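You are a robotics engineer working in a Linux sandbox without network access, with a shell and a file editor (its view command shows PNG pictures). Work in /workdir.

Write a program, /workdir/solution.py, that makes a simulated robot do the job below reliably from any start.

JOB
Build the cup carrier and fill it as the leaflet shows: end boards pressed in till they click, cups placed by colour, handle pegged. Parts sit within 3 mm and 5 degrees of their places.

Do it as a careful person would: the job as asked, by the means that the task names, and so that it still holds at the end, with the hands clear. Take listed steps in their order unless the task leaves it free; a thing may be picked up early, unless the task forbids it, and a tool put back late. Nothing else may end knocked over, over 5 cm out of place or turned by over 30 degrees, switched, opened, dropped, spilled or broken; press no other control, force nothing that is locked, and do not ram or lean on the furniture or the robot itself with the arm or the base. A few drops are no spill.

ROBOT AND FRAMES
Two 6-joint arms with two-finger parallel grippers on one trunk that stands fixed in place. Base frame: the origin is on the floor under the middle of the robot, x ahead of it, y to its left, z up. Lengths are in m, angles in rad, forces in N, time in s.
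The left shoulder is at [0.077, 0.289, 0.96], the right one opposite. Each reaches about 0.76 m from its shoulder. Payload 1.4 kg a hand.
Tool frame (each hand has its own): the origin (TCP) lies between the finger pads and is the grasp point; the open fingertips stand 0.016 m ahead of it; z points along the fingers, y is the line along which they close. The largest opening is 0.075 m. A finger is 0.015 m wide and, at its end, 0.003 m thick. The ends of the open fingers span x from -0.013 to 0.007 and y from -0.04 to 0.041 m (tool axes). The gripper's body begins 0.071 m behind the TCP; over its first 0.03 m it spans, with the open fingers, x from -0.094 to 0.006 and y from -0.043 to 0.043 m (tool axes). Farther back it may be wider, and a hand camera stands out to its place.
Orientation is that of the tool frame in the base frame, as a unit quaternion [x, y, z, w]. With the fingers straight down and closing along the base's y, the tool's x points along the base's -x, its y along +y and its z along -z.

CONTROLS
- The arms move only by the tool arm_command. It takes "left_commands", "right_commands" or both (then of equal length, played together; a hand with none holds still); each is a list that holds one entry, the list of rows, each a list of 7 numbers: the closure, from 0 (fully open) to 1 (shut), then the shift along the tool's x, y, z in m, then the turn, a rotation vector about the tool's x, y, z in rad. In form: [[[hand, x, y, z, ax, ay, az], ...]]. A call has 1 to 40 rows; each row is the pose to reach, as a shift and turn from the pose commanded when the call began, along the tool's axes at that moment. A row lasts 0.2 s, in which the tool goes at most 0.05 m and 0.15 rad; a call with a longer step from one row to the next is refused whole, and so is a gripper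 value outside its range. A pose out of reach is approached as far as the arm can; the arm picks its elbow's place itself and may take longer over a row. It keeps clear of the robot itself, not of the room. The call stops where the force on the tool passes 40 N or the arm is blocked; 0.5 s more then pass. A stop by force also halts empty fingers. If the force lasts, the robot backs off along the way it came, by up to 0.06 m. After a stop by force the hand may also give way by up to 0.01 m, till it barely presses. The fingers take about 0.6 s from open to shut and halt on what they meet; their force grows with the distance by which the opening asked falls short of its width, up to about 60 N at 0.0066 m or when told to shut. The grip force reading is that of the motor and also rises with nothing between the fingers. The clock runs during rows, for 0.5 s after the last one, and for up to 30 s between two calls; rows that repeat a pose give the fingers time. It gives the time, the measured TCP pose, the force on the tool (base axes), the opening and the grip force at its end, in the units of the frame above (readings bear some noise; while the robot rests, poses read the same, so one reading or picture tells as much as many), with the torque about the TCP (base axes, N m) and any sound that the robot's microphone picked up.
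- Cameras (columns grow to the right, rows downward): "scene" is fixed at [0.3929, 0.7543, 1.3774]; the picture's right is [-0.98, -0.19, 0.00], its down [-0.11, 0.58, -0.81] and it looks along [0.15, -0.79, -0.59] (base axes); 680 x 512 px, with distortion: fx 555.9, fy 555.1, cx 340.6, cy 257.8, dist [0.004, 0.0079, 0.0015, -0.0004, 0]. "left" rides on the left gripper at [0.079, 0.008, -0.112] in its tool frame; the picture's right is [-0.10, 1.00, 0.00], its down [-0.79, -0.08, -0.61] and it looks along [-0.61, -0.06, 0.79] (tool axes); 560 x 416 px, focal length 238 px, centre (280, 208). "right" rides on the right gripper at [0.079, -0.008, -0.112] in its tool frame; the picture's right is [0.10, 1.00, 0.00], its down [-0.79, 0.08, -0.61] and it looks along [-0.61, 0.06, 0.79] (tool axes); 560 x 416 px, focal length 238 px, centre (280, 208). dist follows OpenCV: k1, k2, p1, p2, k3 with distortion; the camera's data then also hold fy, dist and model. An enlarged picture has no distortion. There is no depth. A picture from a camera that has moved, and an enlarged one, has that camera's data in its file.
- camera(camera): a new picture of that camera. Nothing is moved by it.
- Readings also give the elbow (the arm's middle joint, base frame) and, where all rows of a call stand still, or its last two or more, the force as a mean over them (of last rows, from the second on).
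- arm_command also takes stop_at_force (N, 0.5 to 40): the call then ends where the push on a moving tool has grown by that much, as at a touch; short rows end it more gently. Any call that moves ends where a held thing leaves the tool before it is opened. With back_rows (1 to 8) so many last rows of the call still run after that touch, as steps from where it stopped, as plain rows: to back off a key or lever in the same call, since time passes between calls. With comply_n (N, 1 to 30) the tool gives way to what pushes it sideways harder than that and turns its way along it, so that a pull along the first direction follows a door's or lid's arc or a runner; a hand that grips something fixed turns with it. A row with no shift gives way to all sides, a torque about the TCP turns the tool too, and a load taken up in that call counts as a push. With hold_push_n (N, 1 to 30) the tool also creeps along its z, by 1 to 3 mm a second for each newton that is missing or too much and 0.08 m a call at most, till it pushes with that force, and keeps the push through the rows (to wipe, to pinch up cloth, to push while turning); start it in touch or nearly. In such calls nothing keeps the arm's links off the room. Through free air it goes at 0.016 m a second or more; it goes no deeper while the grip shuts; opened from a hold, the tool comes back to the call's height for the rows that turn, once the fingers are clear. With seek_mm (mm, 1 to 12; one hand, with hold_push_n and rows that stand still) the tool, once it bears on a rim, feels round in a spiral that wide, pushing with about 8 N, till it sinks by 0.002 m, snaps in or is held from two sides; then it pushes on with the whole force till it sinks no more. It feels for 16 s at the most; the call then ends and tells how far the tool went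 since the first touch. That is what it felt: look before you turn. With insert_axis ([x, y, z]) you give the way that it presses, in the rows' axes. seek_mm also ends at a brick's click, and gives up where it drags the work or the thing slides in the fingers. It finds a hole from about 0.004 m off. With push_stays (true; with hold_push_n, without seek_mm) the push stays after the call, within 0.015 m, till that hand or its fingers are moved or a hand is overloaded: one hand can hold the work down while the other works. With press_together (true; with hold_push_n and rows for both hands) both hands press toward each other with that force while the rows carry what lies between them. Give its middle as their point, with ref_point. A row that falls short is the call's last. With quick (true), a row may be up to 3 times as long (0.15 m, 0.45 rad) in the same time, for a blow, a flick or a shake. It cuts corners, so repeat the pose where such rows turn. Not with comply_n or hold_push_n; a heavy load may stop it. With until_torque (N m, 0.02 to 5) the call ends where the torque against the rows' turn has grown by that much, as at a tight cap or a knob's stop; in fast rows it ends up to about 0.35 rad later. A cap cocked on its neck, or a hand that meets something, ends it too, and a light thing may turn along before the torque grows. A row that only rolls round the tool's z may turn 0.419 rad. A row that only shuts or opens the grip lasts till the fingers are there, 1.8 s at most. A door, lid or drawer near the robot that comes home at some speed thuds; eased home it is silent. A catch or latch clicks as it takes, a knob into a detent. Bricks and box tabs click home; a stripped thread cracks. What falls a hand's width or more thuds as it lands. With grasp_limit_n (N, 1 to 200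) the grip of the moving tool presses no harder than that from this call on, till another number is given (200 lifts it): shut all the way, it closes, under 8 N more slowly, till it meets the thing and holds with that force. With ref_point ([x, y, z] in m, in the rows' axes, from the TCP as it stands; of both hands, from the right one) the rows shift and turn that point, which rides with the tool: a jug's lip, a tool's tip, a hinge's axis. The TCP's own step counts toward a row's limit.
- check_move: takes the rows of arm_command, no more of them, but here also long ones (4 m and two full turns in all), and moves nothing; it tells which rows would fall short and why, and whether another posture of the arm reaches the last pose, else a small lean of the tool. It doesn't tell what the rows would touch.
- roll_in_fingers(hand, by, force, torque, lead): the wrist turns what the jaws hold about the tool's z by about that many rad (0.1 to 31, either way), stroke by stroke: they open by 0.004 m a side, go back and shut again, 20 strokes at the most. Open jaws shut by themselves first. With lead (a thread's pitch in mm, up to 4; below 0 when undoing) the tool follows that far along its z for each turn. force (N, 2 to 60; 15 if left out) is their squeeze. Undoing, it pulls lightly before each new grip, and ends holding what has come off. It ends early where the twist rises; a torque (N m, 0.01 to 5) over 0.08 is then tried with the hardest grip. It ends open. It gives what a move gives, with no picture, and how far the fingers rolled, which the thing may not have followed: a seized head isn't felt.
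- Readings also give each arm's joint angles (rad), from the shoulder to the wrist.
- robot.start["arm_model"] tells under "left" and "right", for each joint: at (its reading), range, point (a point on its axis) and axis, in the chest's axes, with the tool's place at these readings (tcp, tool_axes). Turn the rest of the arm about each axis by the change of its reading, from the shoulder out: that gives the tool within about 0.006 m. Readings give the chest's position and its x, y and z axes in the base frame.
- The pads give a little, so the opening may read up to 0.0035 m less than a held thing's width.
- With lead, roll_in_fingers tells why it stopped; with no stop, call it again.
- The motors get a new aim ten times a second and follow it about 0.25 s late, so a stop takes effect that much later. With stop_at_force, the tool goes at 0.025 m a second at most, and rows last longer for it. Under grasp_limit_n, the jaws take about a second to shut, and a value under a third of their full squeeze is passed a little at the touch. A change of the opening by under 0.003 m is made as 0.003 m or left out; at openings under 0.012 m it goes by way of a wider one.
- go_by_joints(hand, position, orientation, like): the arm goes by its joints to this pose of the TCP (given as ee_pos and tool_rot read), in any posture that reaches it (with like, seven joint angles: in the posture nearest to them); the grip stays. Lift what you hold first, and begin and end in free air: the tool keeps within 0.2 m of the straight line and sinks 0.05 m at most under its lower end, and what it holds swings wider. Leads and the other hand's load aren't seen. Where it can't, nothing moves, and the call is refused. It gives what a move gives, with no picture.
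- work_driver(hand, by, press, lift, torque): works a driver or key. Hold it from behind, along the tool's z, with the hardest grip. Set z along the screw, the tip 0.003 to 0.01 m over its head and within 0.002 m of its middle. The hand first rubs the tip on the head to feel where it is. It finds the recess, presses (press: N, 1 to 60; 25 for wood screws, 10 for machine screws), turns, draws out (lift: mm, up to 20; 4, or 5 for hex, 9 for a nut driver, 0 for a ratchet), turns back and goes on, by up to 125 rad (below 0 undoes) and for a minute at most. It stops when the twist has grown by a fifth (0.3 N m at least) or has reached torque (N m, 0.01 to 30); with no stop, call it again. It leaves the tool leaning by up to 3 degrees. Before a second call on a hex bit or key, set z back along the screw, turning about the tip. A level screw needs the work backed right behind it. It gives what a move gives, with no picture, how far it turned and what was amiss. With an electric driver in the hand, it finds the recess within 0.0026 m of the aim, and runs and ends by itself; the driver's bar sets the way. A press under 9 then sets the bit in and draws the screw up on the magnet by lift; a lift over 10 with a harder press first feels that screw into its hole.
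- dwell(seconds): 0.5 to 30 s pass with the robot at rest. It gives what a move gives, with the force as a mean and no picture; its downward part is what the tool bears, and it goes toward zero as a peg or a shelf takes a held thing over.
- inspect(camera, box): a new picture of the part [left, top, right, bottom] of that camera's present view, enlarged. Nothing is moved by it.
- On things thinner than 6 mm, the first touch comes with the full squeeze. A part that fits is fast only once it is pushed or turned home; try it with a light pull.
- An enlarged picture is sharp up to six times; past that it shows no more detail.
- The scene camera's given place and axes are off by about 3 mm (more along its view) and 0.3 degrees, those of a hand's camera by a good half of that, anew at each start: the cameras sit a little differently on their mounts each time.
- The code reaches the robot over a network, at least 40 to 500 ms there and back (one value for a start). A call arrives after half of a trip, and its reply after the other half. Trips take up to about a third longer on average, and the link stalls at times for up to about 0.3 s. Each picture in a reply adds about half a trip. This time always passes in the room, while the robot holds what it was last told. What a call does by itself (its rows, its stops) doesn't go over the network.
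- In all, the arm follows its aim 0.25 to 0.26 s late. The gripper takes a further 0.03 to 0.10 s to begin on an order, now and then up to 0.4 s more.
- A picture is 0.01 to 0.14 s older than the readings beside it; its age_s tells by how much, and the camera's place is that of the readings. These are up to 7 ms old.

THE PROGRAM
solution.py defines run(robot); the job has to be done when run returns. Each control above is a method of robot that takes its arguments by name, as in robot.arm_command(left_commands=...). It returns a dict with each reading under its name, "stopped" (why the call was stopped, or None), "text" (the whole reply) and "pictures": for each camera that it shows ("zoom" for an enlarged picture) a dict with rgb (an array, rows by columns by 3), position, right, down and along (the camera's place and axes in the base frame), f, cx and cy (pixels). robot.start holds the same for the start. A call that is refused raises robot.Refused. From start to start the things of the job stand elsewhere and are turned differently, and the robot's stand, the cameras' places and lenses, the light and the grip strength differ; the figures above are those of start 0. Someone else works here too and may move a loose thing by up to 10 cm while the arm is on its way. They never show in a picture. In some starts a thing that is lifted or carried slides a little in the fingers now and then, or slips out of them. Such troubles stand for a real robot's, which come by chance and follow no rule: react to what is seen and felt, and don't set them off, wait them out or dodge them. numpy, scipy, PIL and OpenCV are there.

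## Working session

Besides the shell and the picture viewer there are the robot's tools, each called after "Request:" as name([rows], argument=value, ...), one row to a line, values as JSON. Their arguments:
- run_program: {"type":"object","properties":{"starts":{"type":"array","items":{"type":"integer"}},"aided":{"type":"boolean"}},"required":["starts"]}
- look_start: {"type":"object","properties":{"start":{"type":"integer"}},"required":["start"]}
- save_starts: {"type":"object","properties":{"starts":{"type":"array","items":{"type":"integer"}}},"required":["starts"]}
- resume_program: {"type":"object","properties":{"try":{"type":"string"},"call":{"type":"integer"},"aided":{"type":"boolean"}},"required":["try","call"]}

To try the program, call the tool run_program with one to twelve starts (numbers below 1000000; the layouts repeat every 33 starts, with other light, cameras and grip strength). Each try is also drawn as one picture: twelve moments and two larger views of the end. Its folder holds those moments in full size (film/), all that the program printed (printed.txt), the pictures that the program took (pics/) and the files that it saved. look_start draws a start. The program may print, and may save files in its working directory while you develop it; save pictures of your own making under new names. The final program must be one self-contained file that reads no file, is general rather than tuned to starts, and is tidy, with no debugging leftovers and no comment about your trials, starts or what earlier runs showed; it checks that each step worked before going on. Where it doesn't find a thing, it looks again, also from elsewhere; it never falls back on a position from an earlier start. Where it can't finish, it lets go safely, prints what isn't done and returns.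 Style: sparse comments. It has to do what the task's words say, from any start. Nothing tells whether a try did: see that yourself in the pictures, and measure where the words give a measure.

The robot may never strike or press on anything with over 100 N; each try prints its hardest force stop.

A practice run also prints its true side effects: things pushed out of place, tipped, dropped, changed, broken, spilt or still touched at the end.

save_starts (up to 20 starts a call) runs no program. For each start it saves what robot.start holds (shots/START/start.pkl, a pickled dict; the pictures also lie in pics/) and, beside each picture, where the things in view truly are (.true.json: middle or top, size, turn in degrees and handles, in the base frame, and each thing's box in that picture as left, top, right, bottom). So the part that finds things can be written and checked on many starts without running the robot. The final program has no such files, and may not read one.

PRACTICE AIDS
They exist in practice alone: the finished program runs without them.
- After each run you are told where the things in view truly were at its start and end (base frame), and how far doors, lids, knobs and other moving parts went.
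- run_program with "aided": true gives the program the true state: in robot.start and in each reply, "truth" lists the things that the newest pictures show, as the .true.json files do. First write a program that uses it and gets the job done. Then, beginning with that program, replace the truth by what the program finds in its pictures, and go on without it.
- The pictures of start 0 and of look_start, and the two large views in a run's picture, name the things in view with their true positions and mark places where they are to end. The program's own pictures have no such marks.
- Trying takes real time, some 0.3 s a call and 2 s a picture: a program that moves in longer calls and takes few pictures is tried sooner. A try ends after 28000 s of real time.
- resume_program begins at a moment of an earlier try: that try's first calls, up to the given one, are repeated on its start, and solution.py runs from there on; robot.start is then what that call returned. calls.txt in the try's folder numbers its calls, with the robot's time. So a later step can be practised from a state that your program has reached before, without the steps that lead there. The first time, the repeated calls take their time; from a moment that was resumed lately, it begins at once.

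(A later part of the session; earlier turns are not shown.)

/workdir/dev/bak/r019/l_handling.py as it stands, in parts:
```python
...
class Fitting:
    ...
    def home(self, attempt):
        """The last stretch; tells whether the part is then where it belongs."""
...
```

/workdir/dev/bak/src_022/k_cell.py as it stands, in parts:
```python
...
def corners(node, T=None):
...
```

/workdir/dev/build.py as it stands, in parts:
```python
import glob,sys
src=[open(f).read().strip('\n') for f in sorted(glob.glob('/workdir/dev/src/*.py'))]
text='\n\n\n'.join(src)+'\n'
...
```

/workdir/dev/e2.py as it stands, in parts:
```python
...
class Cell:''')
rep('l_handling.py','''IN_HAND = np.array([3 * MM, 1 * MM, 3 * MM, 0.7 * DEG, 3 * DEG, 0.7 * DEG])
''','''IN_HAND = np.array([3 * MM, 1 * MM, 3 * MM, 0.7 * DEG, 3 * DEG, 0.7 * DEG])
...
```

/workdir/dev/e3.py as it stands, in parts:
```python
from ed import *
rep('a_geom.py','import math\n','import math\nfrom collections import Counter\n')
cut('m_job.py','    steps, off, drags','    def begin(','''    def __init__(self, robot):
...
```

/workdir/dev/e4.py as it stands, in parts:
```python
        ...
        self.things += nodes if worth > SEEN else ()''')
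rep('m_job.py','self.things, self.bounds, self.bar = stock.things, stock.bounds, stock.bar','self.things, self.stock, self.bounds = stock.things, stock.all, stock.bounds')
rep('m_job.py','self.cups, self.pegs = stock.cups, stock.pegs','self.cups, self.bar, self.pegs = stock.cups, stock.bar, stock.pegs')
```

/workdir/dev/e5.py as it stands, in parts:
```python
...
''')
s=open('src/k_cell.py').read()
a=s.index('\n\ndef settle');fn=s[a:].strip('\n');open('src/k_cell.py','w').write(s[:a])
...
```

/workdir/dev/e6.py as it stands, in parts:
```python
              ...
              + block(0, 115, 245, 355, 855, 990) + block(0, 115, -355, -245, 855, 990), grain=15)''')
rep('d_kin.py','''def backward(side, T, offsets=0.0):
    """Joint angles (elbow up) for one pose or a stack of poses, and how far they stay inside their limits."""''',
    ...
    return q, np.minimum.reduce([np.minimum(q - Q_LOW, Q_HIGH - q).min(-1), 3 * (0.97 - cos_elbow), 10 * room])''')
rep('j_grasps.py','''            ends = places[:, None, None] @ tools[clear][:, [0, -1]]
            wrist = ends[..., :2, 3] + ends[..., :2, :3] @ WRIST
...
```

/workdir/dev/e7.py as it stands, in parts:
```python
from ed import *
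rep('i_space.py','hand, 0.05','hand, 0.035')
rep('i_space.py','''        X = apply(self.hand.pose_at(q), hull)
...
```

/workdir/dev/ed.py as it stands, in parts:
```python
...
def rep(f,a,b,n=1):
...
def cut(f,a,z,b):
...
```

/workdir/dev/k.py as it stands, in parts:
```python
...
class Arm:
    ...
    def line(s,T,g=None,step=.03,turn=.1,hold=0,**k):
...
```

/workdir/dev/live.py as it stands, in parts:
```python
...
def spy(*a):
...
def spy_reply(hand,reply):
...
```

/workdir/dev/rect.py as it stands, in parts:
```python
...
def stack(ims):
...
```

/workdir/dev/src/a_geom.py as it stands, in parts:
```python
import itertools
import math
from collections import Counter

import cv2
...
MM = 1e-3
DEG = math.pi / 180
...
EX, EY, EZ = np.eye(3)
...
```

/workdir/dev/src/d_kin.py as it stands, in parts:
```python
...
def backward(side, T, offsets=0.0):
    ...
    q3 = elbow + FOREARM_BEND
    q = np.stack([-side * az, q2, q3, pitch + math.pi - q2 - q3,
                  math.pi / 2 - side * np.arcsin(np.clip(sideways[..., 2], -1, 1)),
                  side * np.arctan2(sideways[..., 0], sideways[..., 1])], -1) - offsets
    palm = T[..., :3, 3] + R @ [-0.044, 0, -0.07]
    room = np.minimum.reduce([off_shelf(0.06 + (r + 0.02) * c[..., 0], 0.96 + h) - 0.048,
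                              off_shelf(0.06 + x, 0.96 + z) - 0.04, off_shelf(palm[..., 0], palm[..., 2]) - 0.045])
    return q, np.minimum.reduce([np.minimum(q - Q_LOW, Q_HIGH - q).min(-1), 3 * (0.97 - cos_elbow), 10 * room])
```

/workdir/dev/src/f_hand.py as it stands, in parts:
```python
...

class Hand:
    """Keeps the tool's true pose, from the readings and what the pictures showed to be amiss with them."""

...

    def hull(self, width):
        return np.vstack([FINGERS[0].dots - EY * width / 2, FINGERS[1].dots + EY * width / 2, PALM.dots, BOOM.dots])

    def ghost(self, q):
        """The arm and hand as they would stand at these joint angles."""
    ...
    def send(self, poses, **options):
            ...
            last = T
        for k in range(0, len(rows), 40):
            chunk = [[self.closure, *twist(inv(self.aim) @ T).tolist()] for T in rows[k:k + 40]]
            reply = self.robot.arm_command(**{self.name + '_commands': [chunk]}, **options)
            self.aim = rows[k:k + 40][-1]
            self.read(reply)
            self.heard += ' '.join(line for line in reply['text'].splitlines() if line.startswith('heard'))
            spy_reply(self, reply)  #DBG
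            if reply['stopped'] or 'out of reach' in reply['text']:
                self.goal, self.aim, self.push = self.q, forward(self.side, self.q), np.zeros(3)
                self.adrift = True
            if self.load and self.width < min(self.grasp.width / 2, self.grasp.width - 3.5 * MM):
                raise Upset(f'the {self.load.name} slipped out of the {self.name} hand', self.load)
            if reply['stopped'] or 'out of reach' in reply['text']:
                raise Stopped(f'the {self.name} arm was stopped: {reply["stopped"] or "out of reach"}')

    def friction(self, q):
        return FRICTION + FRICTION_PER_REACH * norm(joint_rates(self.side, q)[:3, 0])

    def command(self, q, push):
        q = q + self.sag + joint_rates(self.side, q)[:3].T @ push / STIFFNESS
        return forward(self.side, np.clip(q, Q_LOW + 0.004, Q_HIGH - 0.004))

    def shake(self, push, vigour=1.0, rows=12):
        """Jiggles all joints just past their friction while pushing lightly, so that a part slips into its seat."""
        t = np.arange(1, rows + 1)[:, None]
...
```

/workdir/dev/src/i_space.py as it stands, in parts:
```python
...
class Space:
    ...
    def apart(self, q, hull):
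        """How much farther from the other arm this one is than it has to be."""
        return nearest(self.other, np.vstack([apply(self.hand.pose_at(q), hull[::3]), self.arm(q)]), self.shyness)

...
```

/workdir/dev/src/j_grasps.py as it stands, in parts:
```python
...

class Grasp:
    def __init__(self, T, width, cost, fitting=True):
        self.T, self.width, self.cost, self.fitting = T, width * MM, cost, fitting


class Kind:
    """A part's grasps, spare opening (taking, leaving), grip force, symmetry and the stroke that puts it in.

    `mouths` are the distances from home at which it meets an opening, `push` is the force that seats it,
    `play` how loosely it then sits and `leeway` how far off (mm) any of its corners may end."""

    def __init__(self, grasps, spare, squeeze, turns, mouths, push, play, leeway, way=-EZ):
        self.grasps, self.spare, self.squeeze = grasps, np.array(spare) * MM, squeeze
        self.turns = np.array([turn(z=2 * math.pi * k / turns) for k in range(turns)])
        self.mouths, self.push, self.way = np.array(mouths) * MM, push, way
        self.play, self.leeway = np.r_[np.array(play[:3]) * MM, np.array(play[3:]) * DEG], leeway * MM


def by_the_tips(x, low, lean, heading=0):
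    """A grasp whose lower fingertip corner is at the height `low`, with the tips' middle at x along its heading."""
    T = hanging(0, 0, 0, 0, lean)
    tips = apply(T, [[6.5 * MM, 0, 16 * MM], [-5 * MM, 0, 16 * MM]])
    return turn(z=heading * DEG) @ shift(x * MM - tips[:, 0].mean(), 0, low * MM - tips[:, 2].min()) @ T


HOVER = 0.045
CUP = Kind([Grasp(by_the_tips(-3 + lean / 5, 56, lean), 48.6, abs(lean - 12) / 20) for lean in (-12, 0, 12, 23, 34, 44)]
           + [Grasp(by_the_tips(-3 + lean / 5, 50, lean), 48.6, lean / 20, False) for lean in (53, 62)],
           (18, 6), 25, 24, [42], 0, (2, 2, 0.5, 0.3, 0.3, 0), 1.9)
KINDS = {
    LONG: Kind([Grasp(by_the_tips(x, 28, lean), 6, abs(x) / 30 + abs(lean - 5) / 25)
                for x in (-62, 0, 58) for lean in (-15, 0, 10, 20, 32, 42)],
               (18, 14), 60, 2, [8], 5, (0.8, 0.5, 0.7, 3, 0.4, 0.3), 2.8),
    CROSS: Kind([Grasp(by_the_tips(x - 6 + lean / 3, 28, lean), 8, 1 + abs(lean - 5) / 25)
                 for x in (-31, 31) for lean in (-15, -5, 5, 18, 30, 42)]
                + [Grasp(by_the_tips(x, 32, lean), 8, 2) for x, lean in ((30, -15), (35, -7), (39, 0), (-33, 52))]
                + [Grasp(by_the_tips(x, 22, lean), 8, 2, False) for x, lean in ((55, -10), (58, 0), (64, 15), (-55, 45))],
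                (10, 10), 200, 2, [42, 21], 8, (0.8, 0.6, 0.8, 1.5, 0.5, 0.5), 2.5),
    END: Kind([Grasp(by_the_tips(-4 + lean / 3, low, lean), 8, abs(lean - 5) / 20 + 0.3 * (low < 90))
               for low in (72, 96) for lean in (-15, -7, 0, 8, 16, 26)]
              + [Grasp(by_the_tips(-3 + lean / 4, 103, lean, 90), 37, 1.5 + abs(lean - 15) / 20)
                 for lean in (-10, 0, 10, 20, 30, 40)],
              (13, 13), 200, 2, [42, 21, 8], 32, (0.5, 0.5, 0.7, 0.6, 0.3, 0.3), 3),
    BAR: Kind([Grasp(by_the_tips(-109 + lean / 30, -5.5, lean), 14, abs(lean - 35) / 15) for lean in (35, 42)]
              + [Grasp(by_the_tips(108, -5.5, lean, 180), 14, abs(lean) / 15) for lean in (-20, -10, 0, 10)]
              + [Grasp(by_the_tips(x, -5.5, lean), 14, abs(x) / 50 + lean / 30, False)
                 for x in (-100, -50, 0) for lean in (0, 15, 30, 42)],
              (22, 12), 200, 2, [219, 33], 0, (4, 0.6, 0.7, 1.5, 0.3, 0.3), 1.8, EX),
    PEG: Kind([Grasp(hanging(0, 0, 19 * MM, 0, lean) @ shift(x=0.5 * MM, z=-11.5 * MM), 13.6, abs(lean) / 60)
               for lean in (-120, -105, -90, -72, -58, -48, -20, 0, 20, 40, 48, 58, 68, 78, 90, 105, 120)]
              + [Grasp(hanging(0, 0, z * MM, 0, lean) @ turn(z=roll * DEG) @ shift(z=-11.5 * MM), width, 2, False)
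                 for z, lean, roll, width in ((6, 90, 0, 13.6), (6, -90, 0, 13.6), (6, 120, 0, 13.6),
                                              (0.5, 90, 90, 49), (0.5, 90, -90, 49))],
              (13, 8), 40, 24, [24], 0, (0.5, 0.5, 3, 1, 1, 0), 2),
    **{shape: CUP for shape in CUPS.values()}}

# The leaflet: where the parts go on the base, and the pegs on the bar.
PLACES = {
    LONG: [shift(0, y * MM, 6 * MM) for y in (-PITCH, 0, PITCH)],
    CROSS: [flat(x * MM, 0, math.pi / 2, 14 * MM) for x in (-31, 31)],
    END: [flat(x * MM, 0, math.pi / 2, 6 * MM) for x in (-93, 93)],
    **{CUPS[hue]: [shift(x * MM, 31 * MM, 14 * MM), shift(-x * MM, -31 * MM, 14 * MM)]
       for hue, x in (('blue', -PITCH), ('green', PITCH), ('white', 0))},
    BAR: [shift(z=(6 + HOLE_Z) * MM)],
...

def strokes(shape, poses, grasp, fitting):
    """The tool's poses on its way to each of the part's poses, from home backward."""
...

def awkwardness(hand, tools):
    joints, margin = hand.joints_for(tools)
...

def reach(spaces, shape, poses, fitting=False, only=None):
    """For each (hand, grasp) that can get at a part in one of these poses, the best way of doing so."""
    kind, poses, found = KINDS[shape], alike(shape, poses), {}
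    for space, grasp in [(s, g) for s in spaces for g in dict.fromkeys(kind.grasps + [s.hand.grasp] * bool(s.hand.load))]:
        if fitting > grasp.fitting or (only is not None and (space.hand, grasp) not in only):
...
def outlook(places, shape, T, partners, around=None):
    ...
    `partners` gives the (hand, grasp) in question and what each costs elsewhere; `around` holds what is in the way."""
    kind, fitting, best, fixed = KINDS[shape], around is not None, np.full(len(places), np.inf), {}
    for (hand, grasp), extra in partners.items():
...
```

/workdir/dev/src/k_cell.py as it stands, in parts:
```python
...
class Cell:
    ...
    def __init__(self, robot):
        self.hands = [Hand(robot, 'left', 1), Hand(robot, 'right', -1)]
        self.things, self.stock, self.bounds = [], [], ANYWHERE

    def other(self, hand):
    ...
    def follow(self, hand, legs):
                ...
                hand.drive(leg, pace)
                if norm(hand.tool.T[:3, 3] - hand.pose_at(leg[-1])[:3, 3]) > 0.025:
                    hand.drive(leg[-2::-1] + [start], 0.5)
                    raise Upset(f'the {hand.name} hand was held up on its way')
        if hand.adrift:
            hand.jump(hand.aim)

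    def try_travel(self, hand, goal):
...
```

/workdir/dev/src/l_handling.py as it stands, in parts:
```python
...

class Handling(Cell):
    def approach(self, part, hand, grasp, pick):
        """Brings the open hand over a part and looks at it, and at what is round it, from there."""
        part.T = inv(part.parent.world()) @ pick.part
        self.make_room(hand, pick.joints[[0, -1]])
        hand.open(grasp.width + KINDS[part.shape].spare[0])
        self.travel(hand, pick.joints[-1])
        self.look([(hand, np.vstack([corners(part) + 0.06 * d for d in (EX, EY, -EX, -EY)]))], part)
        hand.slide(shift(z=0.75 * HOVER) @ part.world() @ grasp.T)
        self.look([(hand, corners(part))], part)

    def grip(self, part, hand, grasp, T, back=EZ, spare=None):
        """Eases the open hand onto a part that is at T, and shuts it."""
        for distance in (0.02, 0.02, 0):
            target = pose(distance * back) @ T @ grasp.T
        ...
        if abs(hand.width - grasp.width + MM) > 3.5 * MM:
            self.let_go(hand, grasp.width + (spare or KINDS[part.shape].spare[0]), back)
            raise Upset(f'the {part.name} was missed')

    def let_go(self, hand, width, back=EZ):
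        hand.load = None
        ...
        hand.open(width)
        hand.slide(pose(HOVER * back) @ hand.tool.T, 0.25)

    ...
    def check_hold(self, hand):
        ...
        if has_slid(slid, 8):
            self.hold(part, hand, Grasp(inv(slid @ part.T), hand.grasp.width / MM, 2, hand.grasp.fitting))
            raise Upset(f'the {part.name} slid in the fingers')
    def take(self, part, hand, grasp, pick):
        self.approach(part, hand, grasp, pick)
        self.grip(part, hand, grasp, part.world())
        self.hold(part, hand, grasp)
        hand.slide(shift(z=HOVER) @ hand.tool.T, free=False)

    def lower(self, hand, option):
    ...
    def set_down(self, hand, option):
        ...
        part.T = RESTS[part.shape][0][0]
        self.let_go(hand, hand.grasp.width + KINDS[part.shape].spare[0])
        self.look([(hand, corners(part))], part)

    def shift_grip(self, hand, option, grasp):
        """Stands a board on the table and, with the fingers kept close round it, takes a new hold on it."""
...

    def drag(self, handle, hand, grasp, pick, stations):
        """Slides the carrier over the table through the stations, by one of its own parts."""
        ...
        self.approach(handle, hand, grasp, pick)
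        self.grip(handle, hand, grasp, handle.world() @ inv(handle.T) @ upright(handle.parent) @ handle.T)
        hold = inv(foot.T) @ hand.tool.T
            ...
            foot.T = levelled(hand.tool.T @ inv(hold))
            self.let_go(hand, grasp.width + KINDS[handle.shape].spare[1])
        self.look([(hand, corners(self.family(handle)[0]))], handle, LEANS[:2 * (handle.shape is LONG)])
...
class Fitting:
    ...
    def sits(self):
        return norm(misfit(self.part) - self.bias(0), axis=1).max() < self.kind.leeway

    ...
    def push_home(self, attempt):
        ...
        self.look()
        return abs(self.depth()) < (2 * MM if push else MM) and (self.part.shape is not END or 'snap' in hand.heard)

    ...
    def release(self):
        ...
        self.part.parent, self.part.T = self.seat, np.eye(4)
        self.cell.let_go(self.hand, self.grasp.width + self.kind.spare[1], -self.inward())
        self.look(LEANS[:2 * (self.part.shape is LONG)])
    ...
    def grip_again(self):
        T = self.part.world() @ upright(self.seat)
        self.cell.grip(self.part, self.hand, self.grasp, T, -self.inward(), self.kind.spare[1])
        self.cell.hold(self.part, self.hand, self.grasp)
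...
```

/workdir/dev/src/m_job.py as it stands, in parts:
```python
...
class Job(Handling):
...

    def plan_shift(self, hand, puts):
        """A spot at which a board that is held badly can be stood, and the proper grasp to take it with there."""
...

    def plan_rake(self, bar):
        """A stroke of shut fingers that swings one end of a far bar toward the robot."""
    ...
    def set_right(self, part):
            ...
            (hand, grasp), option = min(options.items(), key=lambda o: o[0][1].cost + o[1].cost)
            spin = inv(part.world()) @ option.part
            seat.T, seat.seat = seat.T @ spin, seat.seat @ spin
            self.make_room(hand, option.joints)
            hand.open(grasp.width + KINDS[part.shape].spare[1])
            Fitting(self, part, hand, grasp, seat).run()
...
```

```bash
cd /workdir/dev
cat > e8.py <<'E'
from ed import *
rep('a_geom.py','import math\n','import math\nimport re\n')
rep('d_kin.py','''    q = np.stack([-side * az, q2, q3, pitch + math.pi - q2 - q3,
                  math.pi / 2 - side * np.arcsin(np.clip(sideways[..., 2], -1, 1)),
                  side * np.arctan2(sideways[..., 0], sideways[..., 1])], -1) - offsets
''','''    true = np.stack([-side * az, q2, q3, pitch + math.pi - q2 - q3,
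                     math.pi / 2 - side * np.arcsin(np.clip(sideways[..., 2], -1, 1)),
                     side * np.arctan2(sideways[..., 0], sideways[..., 1])], -1)
    q = true - offsets
    inside = np.minimum(np.minimum(q, true) - Q_LOW, Q_HIGH - np.maximum(q, true)).min(-1)
''')
rep('d_kin.py','[np.minimum(q - Q_LOW, Q_HIGH - q).min(-1), 3','[inside, 3')
cut('f_hand.py','        for k in range(0, len(rows), 40):','    def friction','''        for k in range(0, len(rows), 40):
            self.play([self.aim] + rows[k:k + 40], options)

    def play(self, poses, options):
        rows = [[self.closure, *twist(inv(poses[0]) @ T).tolist()] for T in poses[1:]]
        reply = self.robot.arm_command(**{self.name + '_commands': [rows]}, **options)
        self.aim, stopped = poses[-1], reply['stopped']
        self.read(reply)
        self.heard += ' '.join(line for line in reply['text'].splitlines() if line.startswith('heard'))
        spy_reply(self, reply)  #DBG
        if stopped:
            self.aim = forward(self.side, self.q)
        elif short := re.search(r'out of reach.*?\\(row (\\d+): ([^;]*);(?: short by ([\\d.]+) m)?', reply['text']):
            reached, asked = poses[int(short[1]) - 1:][:2]
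            self.aim = between(asked, reached, min(1, float(short[3] or 1) / (norm((asked - reached)[:3, 3]) + 1e-6)))
            stopped = short[2]
        if stopped:
            self.goal, self.push, self.adrift = self.q, np.zeros(3), True
        if self.load and ('left the tool' in reply['text'] or self.width < 0.5 * self.grasp.width):
            raise Upset(f'the {self.load.name} slipped out of the {self.name} hand', self.load)
        if stopped:
            raise Stopped(f'the {self.name} arm was stopped: {stopped}')

''')
rep('f_hand.py','''        return np.vstack([FINGERS[0].dots - EY * width / 2, FINGERS[1].dots + EY * width / 2, PALM.dots, BOOM.dots])

''','''        XXX''')
rep('f_hand.py','''    def hull(self, width):
        XXX''','')
rep('f_hand.py','''class Hand:
''','''def hull_at(width):
    return np.vstack([FINGERS[0].dots - EY * width / 2, FINGERS[1].dots + EY * width / 2, PALM.dots, BOOM.dots])


class Hand:
''')
import re,glob
for f in glob.glob('src/*.py'):
    s=open(f).read();s=re.sub(r'(?:space\.hand|hand|plan\[1\])\.hull\(','hull_at(',s);open(f,'w').write(s)
rep('i_space.py','''        return nearest(self.other, np.vstack([apply(self.hand.pose_at(q), hull[::3]), self.arm(q)]), self.shyness)''',
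'''        return min(nearest(self.other, apply(self.hand.pose_at(q), hull[::3]), self.shyness),
                   nearest(self.other, self.arm(q), max(self.shyness, 0.025)))''')

cut('j_grasps.py','class Grasp:','def by_the_tips','''class Grasp:
    """The tool's pose on a part, its width there, and the openings for taking it and for leaving it in its seat."""

    def __init__(self, T, width, cost, fitting=True, *, spare):
        self.T, self.width, self.cost, self.fitting = T, width * MM, cost, fitting
        self.wide, self.narrow = (width + np.array(spare)) * MM


class Kind:
    """How a part is handled; lengths are in mm.

    `pinches` (x, z, closing axis, width) are where it may be taken from any side, `turns` is its symmetry,
    `mouths` are the distances from home at which it meets an opening, `push` is the force that seats it,
    `play` how loosely it then sits and `leeway` how far off any of its corners may end."""

    def __init__(self, grasps, pinches, spare, squeeze, turns, mouths, push, play, leeway, way=-EZ):
        self.grasps = [Grasp(*grasp, spare=spare) for grasp in grasps]
        self.spare, self.squeeze = spare, squeeze
        self.turns = np.array([turn(z=2 * math.pi * k / turns) for k in range(turns)])
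        self.mouths, self.push, self.way = np.array(mouths) * MM, push, way
        self.play, self.leeway = np.r_[np.array(play[:3]) * MM, np.array(play[3:]) * DEG], leeway * MM
        self.close_grasps = [Grasp(*grasp, spare=[spare[1]] * 2) for grasp in grasps]
        self.odd_grasps = [grasp for pinch in pinches for grasp in all_round(*pinch)]


def all_round(x, z, axis, width):
    site = shift(x * MM, 0, z * MM) @ {'x': turn(z=math.pi / 2), 'y': np.eye(4), 'z': turn(x=math.pi / 2)}[axis]
    return [Grasp(site @ turn(y=angle * DEG) @ turn(z=roll) @ shift(z=(depth - 16) * MM), width,
                  4 + abs(x) / 50 - depth / 3, False, spare=(16, 16))
            for angle in range(0, 360, 18) for roll in (0, math.pi) for depth in (0, 2.2, 5, 9)]


''')
cut('j_grasps.py','HOVER = 0.045','# The leaflet','''HOVER = 0.045
CUP = Kind([(by_the_tips(-3 + lean / 5, low, lean), 48.6, abs(lean - 12) / 20 + (low - 49) / 7)
            for low, leans in ((49, (0, 12, 25)), (56, (-12, 0, 12, 23, 34, 44))) for lean in leans]
           + [(by_the_tips(-3 + lean / 5, 50, lean), 48.6, lean / 20, False) for lean in (53, 62)],
           [(0, 22, 'y', 46), (0, 52, 'y', 48)], (18, 6), 25, 24, [42], 0, (2, 2, 0.5, 0.3, 0.3, 0), 1.9)
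KINDS = {
    LONG: Kind([(by_the_tips(x, low, lean), 6, abs(x) / 30 + abs(lean - 5) / 25 + (low - 21) / 5)
                for x, low in ((0, 21), (-62, 26), (0, 28), (58, 26)) for lean in (-15, 0, 10, 20, 32, 42)],
               [(x, z, 'y', 6) for x in (0, 62) for z in (14, 36)] + [(95, 14, 'y', 6)]
               + [(x, 25, 'z', 50) for x in (0, 62)],
               (18, 14), 200, 2, [8], 5, (0.8, 0.5, 0.7, 3, 0.4, 0.3), 2.8),
    CROSS: Kind([(by_the_tips(x - 6 + lean / 3 + (28 - low) / 2, low, lean), 8, 1 + abs(lean - 5) / 25 + (low - 21) / 4)
                 for x in (-31, 31) for low, leans in ((21, (-5, 5, 18)), (27, (-15, -5, 5, 18, 30, 42)))
                 for lean in leans]
                + [(by_the_tips(x, 22, lean), 8, 2, False) for x, lean in ((55, -10), (58, 0), (64, 15), (-55, 45))],
                [(31, 14, 'y', 8), (31, 28, 'y', 8), (62, 31, 'y', 8), (0, 31, 'y', 8), (40, 21, 'z', 42)],
                (10, 10), 200, 2, [42, 21], 8, (0.8, 0.6, 0.8, 1.5, 0.5, 0.5), 2.5),
    END: Kind([(by_the_tips(-4 + lean / 3, low, lean), 8, abs(lean - 5) / 20 + 0.3 * (low < 90))
               for low in (72, 96) for lean in (-15, -7, 0, 8, 16, 26)]
              + [(by_the_tips(-3 + lean / 4, 103, lean, 90), 37, 1.5 + abs(lean - 15) / 20)
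                 for lean in (-10, 0, 10, 20, 30, 40)],
              [(31, 16, 'y', 8), (60, 40, 'y', 8), (25, 62, 'y', 8), (0, 100, 'y', 8), (0, 112, 'x', 37)],
              (13, 13), 200, 2, [42, 21, 8], 32, (0.5, 0.5, 0.7, 0.6, 0.3, 0.3), 3),
    BAR: Kind([(by_the_tips(-109 + lean / 30, -5.5, lean), 14, abs(lean - 35) / 15) for lean in (35, 42)]
              + [(by_the_tips(108, -5.5, lean, 180), 14, abs(lean) / 15) for lean in (-20, -10, 0, 10)]
              + [(by_the_tips(x, -5.5, lean), 14, abs(x) / 50 + lean / 30, False)
                 for x in (-100, -50, 0) for lean in (0, 15, 30, 42)],
              [(x, 0, axis, width) for x in (0, 50, 92) for axis, width in (('y', 14), ('z', 16))],
              (22, 12), 200, 2, [219, 33], 0, (4, 0.6, 0.7, 1.5, 0.3, 0.3), 1.8, EX),
    PEG: Kind([(hanging(0, 0, 19 * MM, 0, lean) @ shift(x=0.5 * MM, z=-11.5 * MM), 13.6, abs(lean) / 60)
               for lean in (-120, -105, -90, -72, -58, -48, -20, 0, 20, 40, 48, 58, 68, 78, 90, 105, 120)]
              + [(hanging(0, 0, z * MM, 0, lean) @ turn(z=roll * DEG) @ shift(z=-11.5 * MM), width, 2, False)
                 for z, lean, roll, width in ((6, 90, 0, 13.6), (6, -90, 0, 13.6), (6, 120, 0, 13.6),
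                                              (0.5, 90, 90, 49), (0.5, 90, -90, 49))],
              [(0, 12, 'y', 13.6)], (13, 8), 40, 24, [24], 0, (0.5, 0.5, 3, 1, 1, 0), 2),
    **{shape: CUP for shape in CUPS.values()}}

''')
cut('j_grasps.py','def strokes(','def awkwardness','''def way_up(tool):
    """The steepest way up along which the fingers come off what is between them."""
    return unit(EZ - tool[..., 2:3, 1] * tool[..., :3, 1] - 0.01 * tool[..., :3, 2] * abs(tool[..., 2:3, 1]))


def strokes(shape, poses, grasp, fitting):
    """The tool's poses on its way to each of the part's poses, from home backward."""
    kind = KINDS[shape]
    length = kind.mouths[0] + 0.02 if fitting else HOVER
    backs = length * (-poses[:, :3, :3] @ kind.way if fitting else way_up(poses @ grasp.T))
    tools = np.repeat((poses @ grasp.T)[:, None], int(length / 0.04) + 2, 1)
    tools[..., :3, 3] += np.linspace(0, 1, tools.shape[1])[:, None] * backs[:, None]
    return tools


''')
rep('j_grasps.py','''def reach(spaces, shape, poses, fitting=False, only=None):''','''def reach(spaces, shape, poses, fitting=False, only=None, grasps=None):''')
rep('j_grasps.py','''    kind, poses, found = KINDS[shape], alike(shape, poses), {}
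    for space, grasp in [(s, g) for s in spaces for g in dict.fromkeys(kind.grasps + [s.hand.grasp] * bool(s.hand.load))]:''',
'''    poses, grasps, found = alike(shape, poses), grasps or KINDS[shape].grasps, {}
    for space, grasp in [(s, g) for s in spaces for g in dict.fromkeys(grasps + [s.hand.grasp] * bool(s.hand.load))]:''')
rep('j_grasps.py','''        hull = hull_at(grasp.width + kind.spare[int(fitting)])''','''        hull = hull_at(grasp.narrow if fitting else grasp.wide)''')
rep('j_grasps.py','''    kind, fitting, best, fixed = KINDS[shape], around is not None, np.full(len(places), np.inf), {}''','''    fitting, best, fixed = around is not None, np.full(len(places), np.inf), {}''')
rep('j_grasps.py','''hull_at(grasp.width + kind.spare[int(fitting)])) for''','''hull_at(grasp.narrow if fitting else grasp.wide)) for''')

rep('k_cell.py','''                if norm(hand.tool.T[:3, 3] - hand.pose_at(leg[-1])[:3, 3]) > 0.025:
                    hand.drive(leg[-2::-1] + [start], 0.5)
                    raise Upset(f'the {hand.name} hand was held up on its way')
        if hand.adrift:
            hand.jump(hand.aim)
''','''                if hand.adrift and leg is legs[1]:
                    hand.jump(hand.aim)
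                if norm(hand.tool.T[:3, 3] - hand.pose_at(leg[-1])[:3, 3]) > 0.035 and not hand.adrift:
                    hand.drive(leg[-2::-1] + [start], 0.5)
                    raise Upset(f'the {hand.name} hand was held up on its way')
''')

rep('l_handling.py','''class Handling(Cell):
''','''def relabel(part, T):
    """Gives a part another of the poses that it can't be told apart in."""
    spin, node = inv(part.world()) @ T, part if part.parent.seat is None else part.parent
    node.T = node.T @ spin
    if node.seat is not None:
        node.seat = node.seat @ spin


class Handling(Cell):
''')
rep('l_handling.py','''        part.T = inv(part.parent.world()) @ pick.part
''','''        relabel(part, pick.part)
''')
rep('l_handling.py','hand.open(grasp.width + KINDS[part.shape].spare[0])','hand.open(grasp.wide)')
rep('l_handling.py','''        hand.slide(shift(z=0.75 * HOVER) @ part.world() @ grasp.T)''','''        hand.slide(pose(0.75 * HOVER * way_up(hand.tool.T)) @ part.world() @ grasp.T)''')
rep('l_handling.py','''    def grip(self, part, hand, grasp, T, back=EZ, spare=None):
        """Eases the open hand onto a part that is at T, and shuts it."""
''','''    def grip(self, part, hand, grasp, T, back):
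        """Eases the open hand onto a part that is at T, and shuts it."""
        opening = (1 - hand.closure) * OPEN
''')
rep('l_handling.py','self.let_go(hand, grasp.width + (spare or KINDS[part.shape].spare[0]), back)','self.let_go(hand, opening, back)')
rep('l_handling.py','''    def let_go(self, hand, width, back=EZ):''','''    def let_go(self, hand, width, back=None):''')
rep('l_handling.py','''        hand.slide(pose(HOVER * back) @ hand.tool.T, 0.25)''','''        hand.slide(pose(HOVER * (way_up(hand.tool.T) if back is None else back)) @ hand.tool.T, 0.25)''')
rep('l_handling.py','''            self.hold(part, hand, Grasp(inv(slid @ part.T), hand.grasp.width / MM, 2, hand.grasp.fitting))''',
'''            self.hold(part, hand, Grasp(inv(slid @ part.T), hand.grasp.width / MM, 2, hand.grasp.fitting,
                                        spare=KINDS[part.shape].spare))''')
rep('l_handling.py','''        self.grip(part, hand, grasp, part.world())
        self.hold(part, hand, grasp)
        hand.slide(shift(z=HOVER) @ hand.tool.T, free=False)
''','''        up = way_up(hand.tool.T)
        self.grip(part, hand, grasp, part.world(), up)
        self.hold(part, hand, grasp)
        hand.slide(pose(HOVER * up) @ hand.tool.T, free=False)
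''')
rep('l_handling.py','self.let_go(hand, hand.grasp.width + KINDS[part.shape].spare[0])','self.let_go(hand, hand.grasp.wide)')
cut('l_handling.py','    def shift_grip(','    def drag(','''    def hand_over(self, giver, joints, grasp, spin, start):
        """Holds a part out in the air, where the other hand, coming from the joint angles `start`, takes it."""
        part, taker = giver.load, self.other(giver)
        self.park(taker)
        self.travel(giver, joints)
        taker.open(grasp.wide)
        if not self.try_travel(taker, start):
            raise Upset(f'the {taker.name} hand has no clear way')
        for distance in (0.035, None):
            self.look([(hand, corners(part)) for hand in self.hands], part)
            if distance:
                taker.slide(part.world() @ spin @ grasp.T @ shift(z=-distance), 0.25)
        self.grip(part, taker, grasp, part.world() @ spin, -taker.tool.T[:3, 2])
        part.T = part.T @ spin
        self.hold(part, taker, grasp)
        self.let_go(giver, giver.grasp.wide, -giver.tool.T[:3, 2])
        self.park(giver)

''')
rep('l_handling.py','''upright(handle.parent) @ handle.T)''','''upright(handle.parent) @ handle.T, EZ)''')
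rep('l_handling.py','''handle.world() @ inv(handle.T) @ upright(handle.parent) @ handle.T, EZ)''','''handle.world() @ upright(handle.parent), EZ)''')
rep('l_handling.py','self.let_go(hand, grasp.width + KINDS[handle.shape].spare[1])','self.let_go(hand, grasp.narrow)')
rep('l_handling.py','self.grasp.width + self.kind.spare[1], -self.inward())','self.grasp.narrow, -self.inward())')
rep('l_handling.py','T, -self.inward(), self.kind.spare[1])','T, -self.inward())')
rep('l_handling.py','''        return norm(misfit(self.part) - self.bias(0), axis=1).max() < self.kind.leeway''','''        return self.clicked() and norm(misfit(self.part) - self.bias(0), axis=1).max() < self.kind.leeway

    def clicked(self):
        if self.part.shape is not END or 'snap' in self.hand.heard:
            self.cell.home.add(self.part)
        return self.part in self.cell.home''')
rep('l_handling.py',''' and (self.part.shape is not END or 'snap' in hand.heard)''',''' and self.clicked()''')
rep('k_cell.py','''self.things, self.stock, self.bounds = [], [], ANYWHERE''','''self.things, self.stock, self.bounds = [], [], ANYWHERE
        self.home = set()''')

cut('m_job.py','    def plan_shift(','    def plan_rake(','''    def plan_handover(self, giver):
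        """A pose in which to hold a part out, and the grasp with which the other hand takes it there."""
        part, taker, puts = giver.load, self.other(giver), self.puts(giver.load)
        kind, hold = KINDS[part.shape], inv(part.world()) @ giver.tool.T
        random, backs = np.random.default_rng(len(self.troubles)), np.array([shift(z=-k * 0.04) for k in range(3)])
        poses = np.tile(np.eye(4), (30000, 1, 1))
        poses[:, :3, :3] = Rotation.from_quat(random.normal(size=(len(poses), 4))).as_matrix()
        poses[:, :3, 3] = random.uniform([0.3, -0.1, 0.88], [0.52, 0.1, 1.05], (len(poses), 3))
        poses = poses @ pose(-part.shape.centre)
        giving, costs = awkwardness(giver, poses[:, None] @ hold @ backs[:2])
        poses, giving, costs = (a[np.argsort(costs)[:2500]] for a in (poses, giving, costs))
        fingers, plans = tree_of(apply(hold, hull_at(giver.grasp.wide))), []
        for grasp, spin in itertools.product(kind.grasps, kind.turns[::len(kind.turns) // 8 or 1]):
            gap = min(nearest(fingers, apply(spin @ grasp.T @ back, hull_at(grasp.wide))) for back in backs[:2])
            if gap > 0.014:
                taking, total = awkwardness(taker, poses[:, None] @ spin @ grasp.T @ backs)
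                total += costs + grasp.cost + tightness(gap - 0.008)
                total += puts[taker, grasp].cost if (taker, grasp) in puts else 2 * DETOUR + 3 * (not grasp.fitting)
                plans += [(total[k], giving[k], grasp, spin, taking[k]) for k in np.argsort(total)[:25]]
        near, clear = self.space(taker, [part], False), self.space(giver, shy=False)
        for cost, joints, grasp, spin, taking in sorted(plans, key=first)[:1500]:
            hull, load = hull_at(grasp.wide), np.vstack([hull_at(giver.grasp.wide), apply(inv(hold), part.shape.dots)])
            near.other, near.shyness = tree_of(*(n.dots() for n in giver.ghost(joints[0]))), 0
            if (cost < np.inf and near.apart(taking[-1], hull) > 0.029 and clear.gap(joints[0], load) > 0.025
                    and min(near.gap(q, hull) for q in taking) > 0.013):
                spy('handover', round(cost, 1), tw(grasp.T), joints[0], taking[0])  #DBG
                return joints[0], grasp, spin, taking[-1]
        return None

''')
rep('m_job.py','''            spin = inv(part.world()) @ option.part
            seat.T, seat.seat = seat.T @ spin, seat.seat @ spin
''','''            relabel(part, option.part)
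''')
rep('m_job.py','hand.open(grasp.width + KINDS[part.shape].spare[1])','hand.open(grasp.narrow)')
E
python e8.py; grep -n "spare\|\.hull(" src/*.py | cut -c1-140
```

```text
src/j_grasps.py:6:    def __init__(self, T, width, cost, fitting=True, *, spare):
src/j_grasps.py:8:        self.wide, self.narrow = (width + np.array(spare)) * MM
src/j_grasps.py:18:    def __init__(self, grasps, pinches, spare, squeeze, turns, mouths, push, play, leeway, way=-EZ):
src/j_grasps.py:19:        self.grasps = [Grasp(*grasp, spare=spare) for grasp in grasps]
src/j_grasps.py:20:        self.spare, self.squeeze = spare, squeeze
src/j_grasps.py:24:        self.close_grasps = [Grasp(*grasp, spare=[spare[1]] * 2) for grasp in grasps]
src/j_grasps.py:31:                  4 + abs(x) / 50 - depth / 3, False, spare=(16, 16))
src/l_handling.py:57:                                        spare=KINDS[part.shape].spare))
```

```bash
cd /workdir; wc -l dev/src/*
```

```text
   104 dev/src/a_geom.py
   155 dev/src/b_shapes.py
   290 dev/src/c_vision.py
    56 dev/src/d_kin.py
    93 dev/src/e_find.py
   198 dev/src/f_hand.py
    76 dev/src/g_survey.py
    73 dev/src/h_stock.py
    71 dev/src/i_space.py
   197 dev/src/j_grasps.py
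   214 dev/src/k_cell.py
   355 dev/src/l_handling.py
   368 dev/src/m_job.py
  2250 total
```

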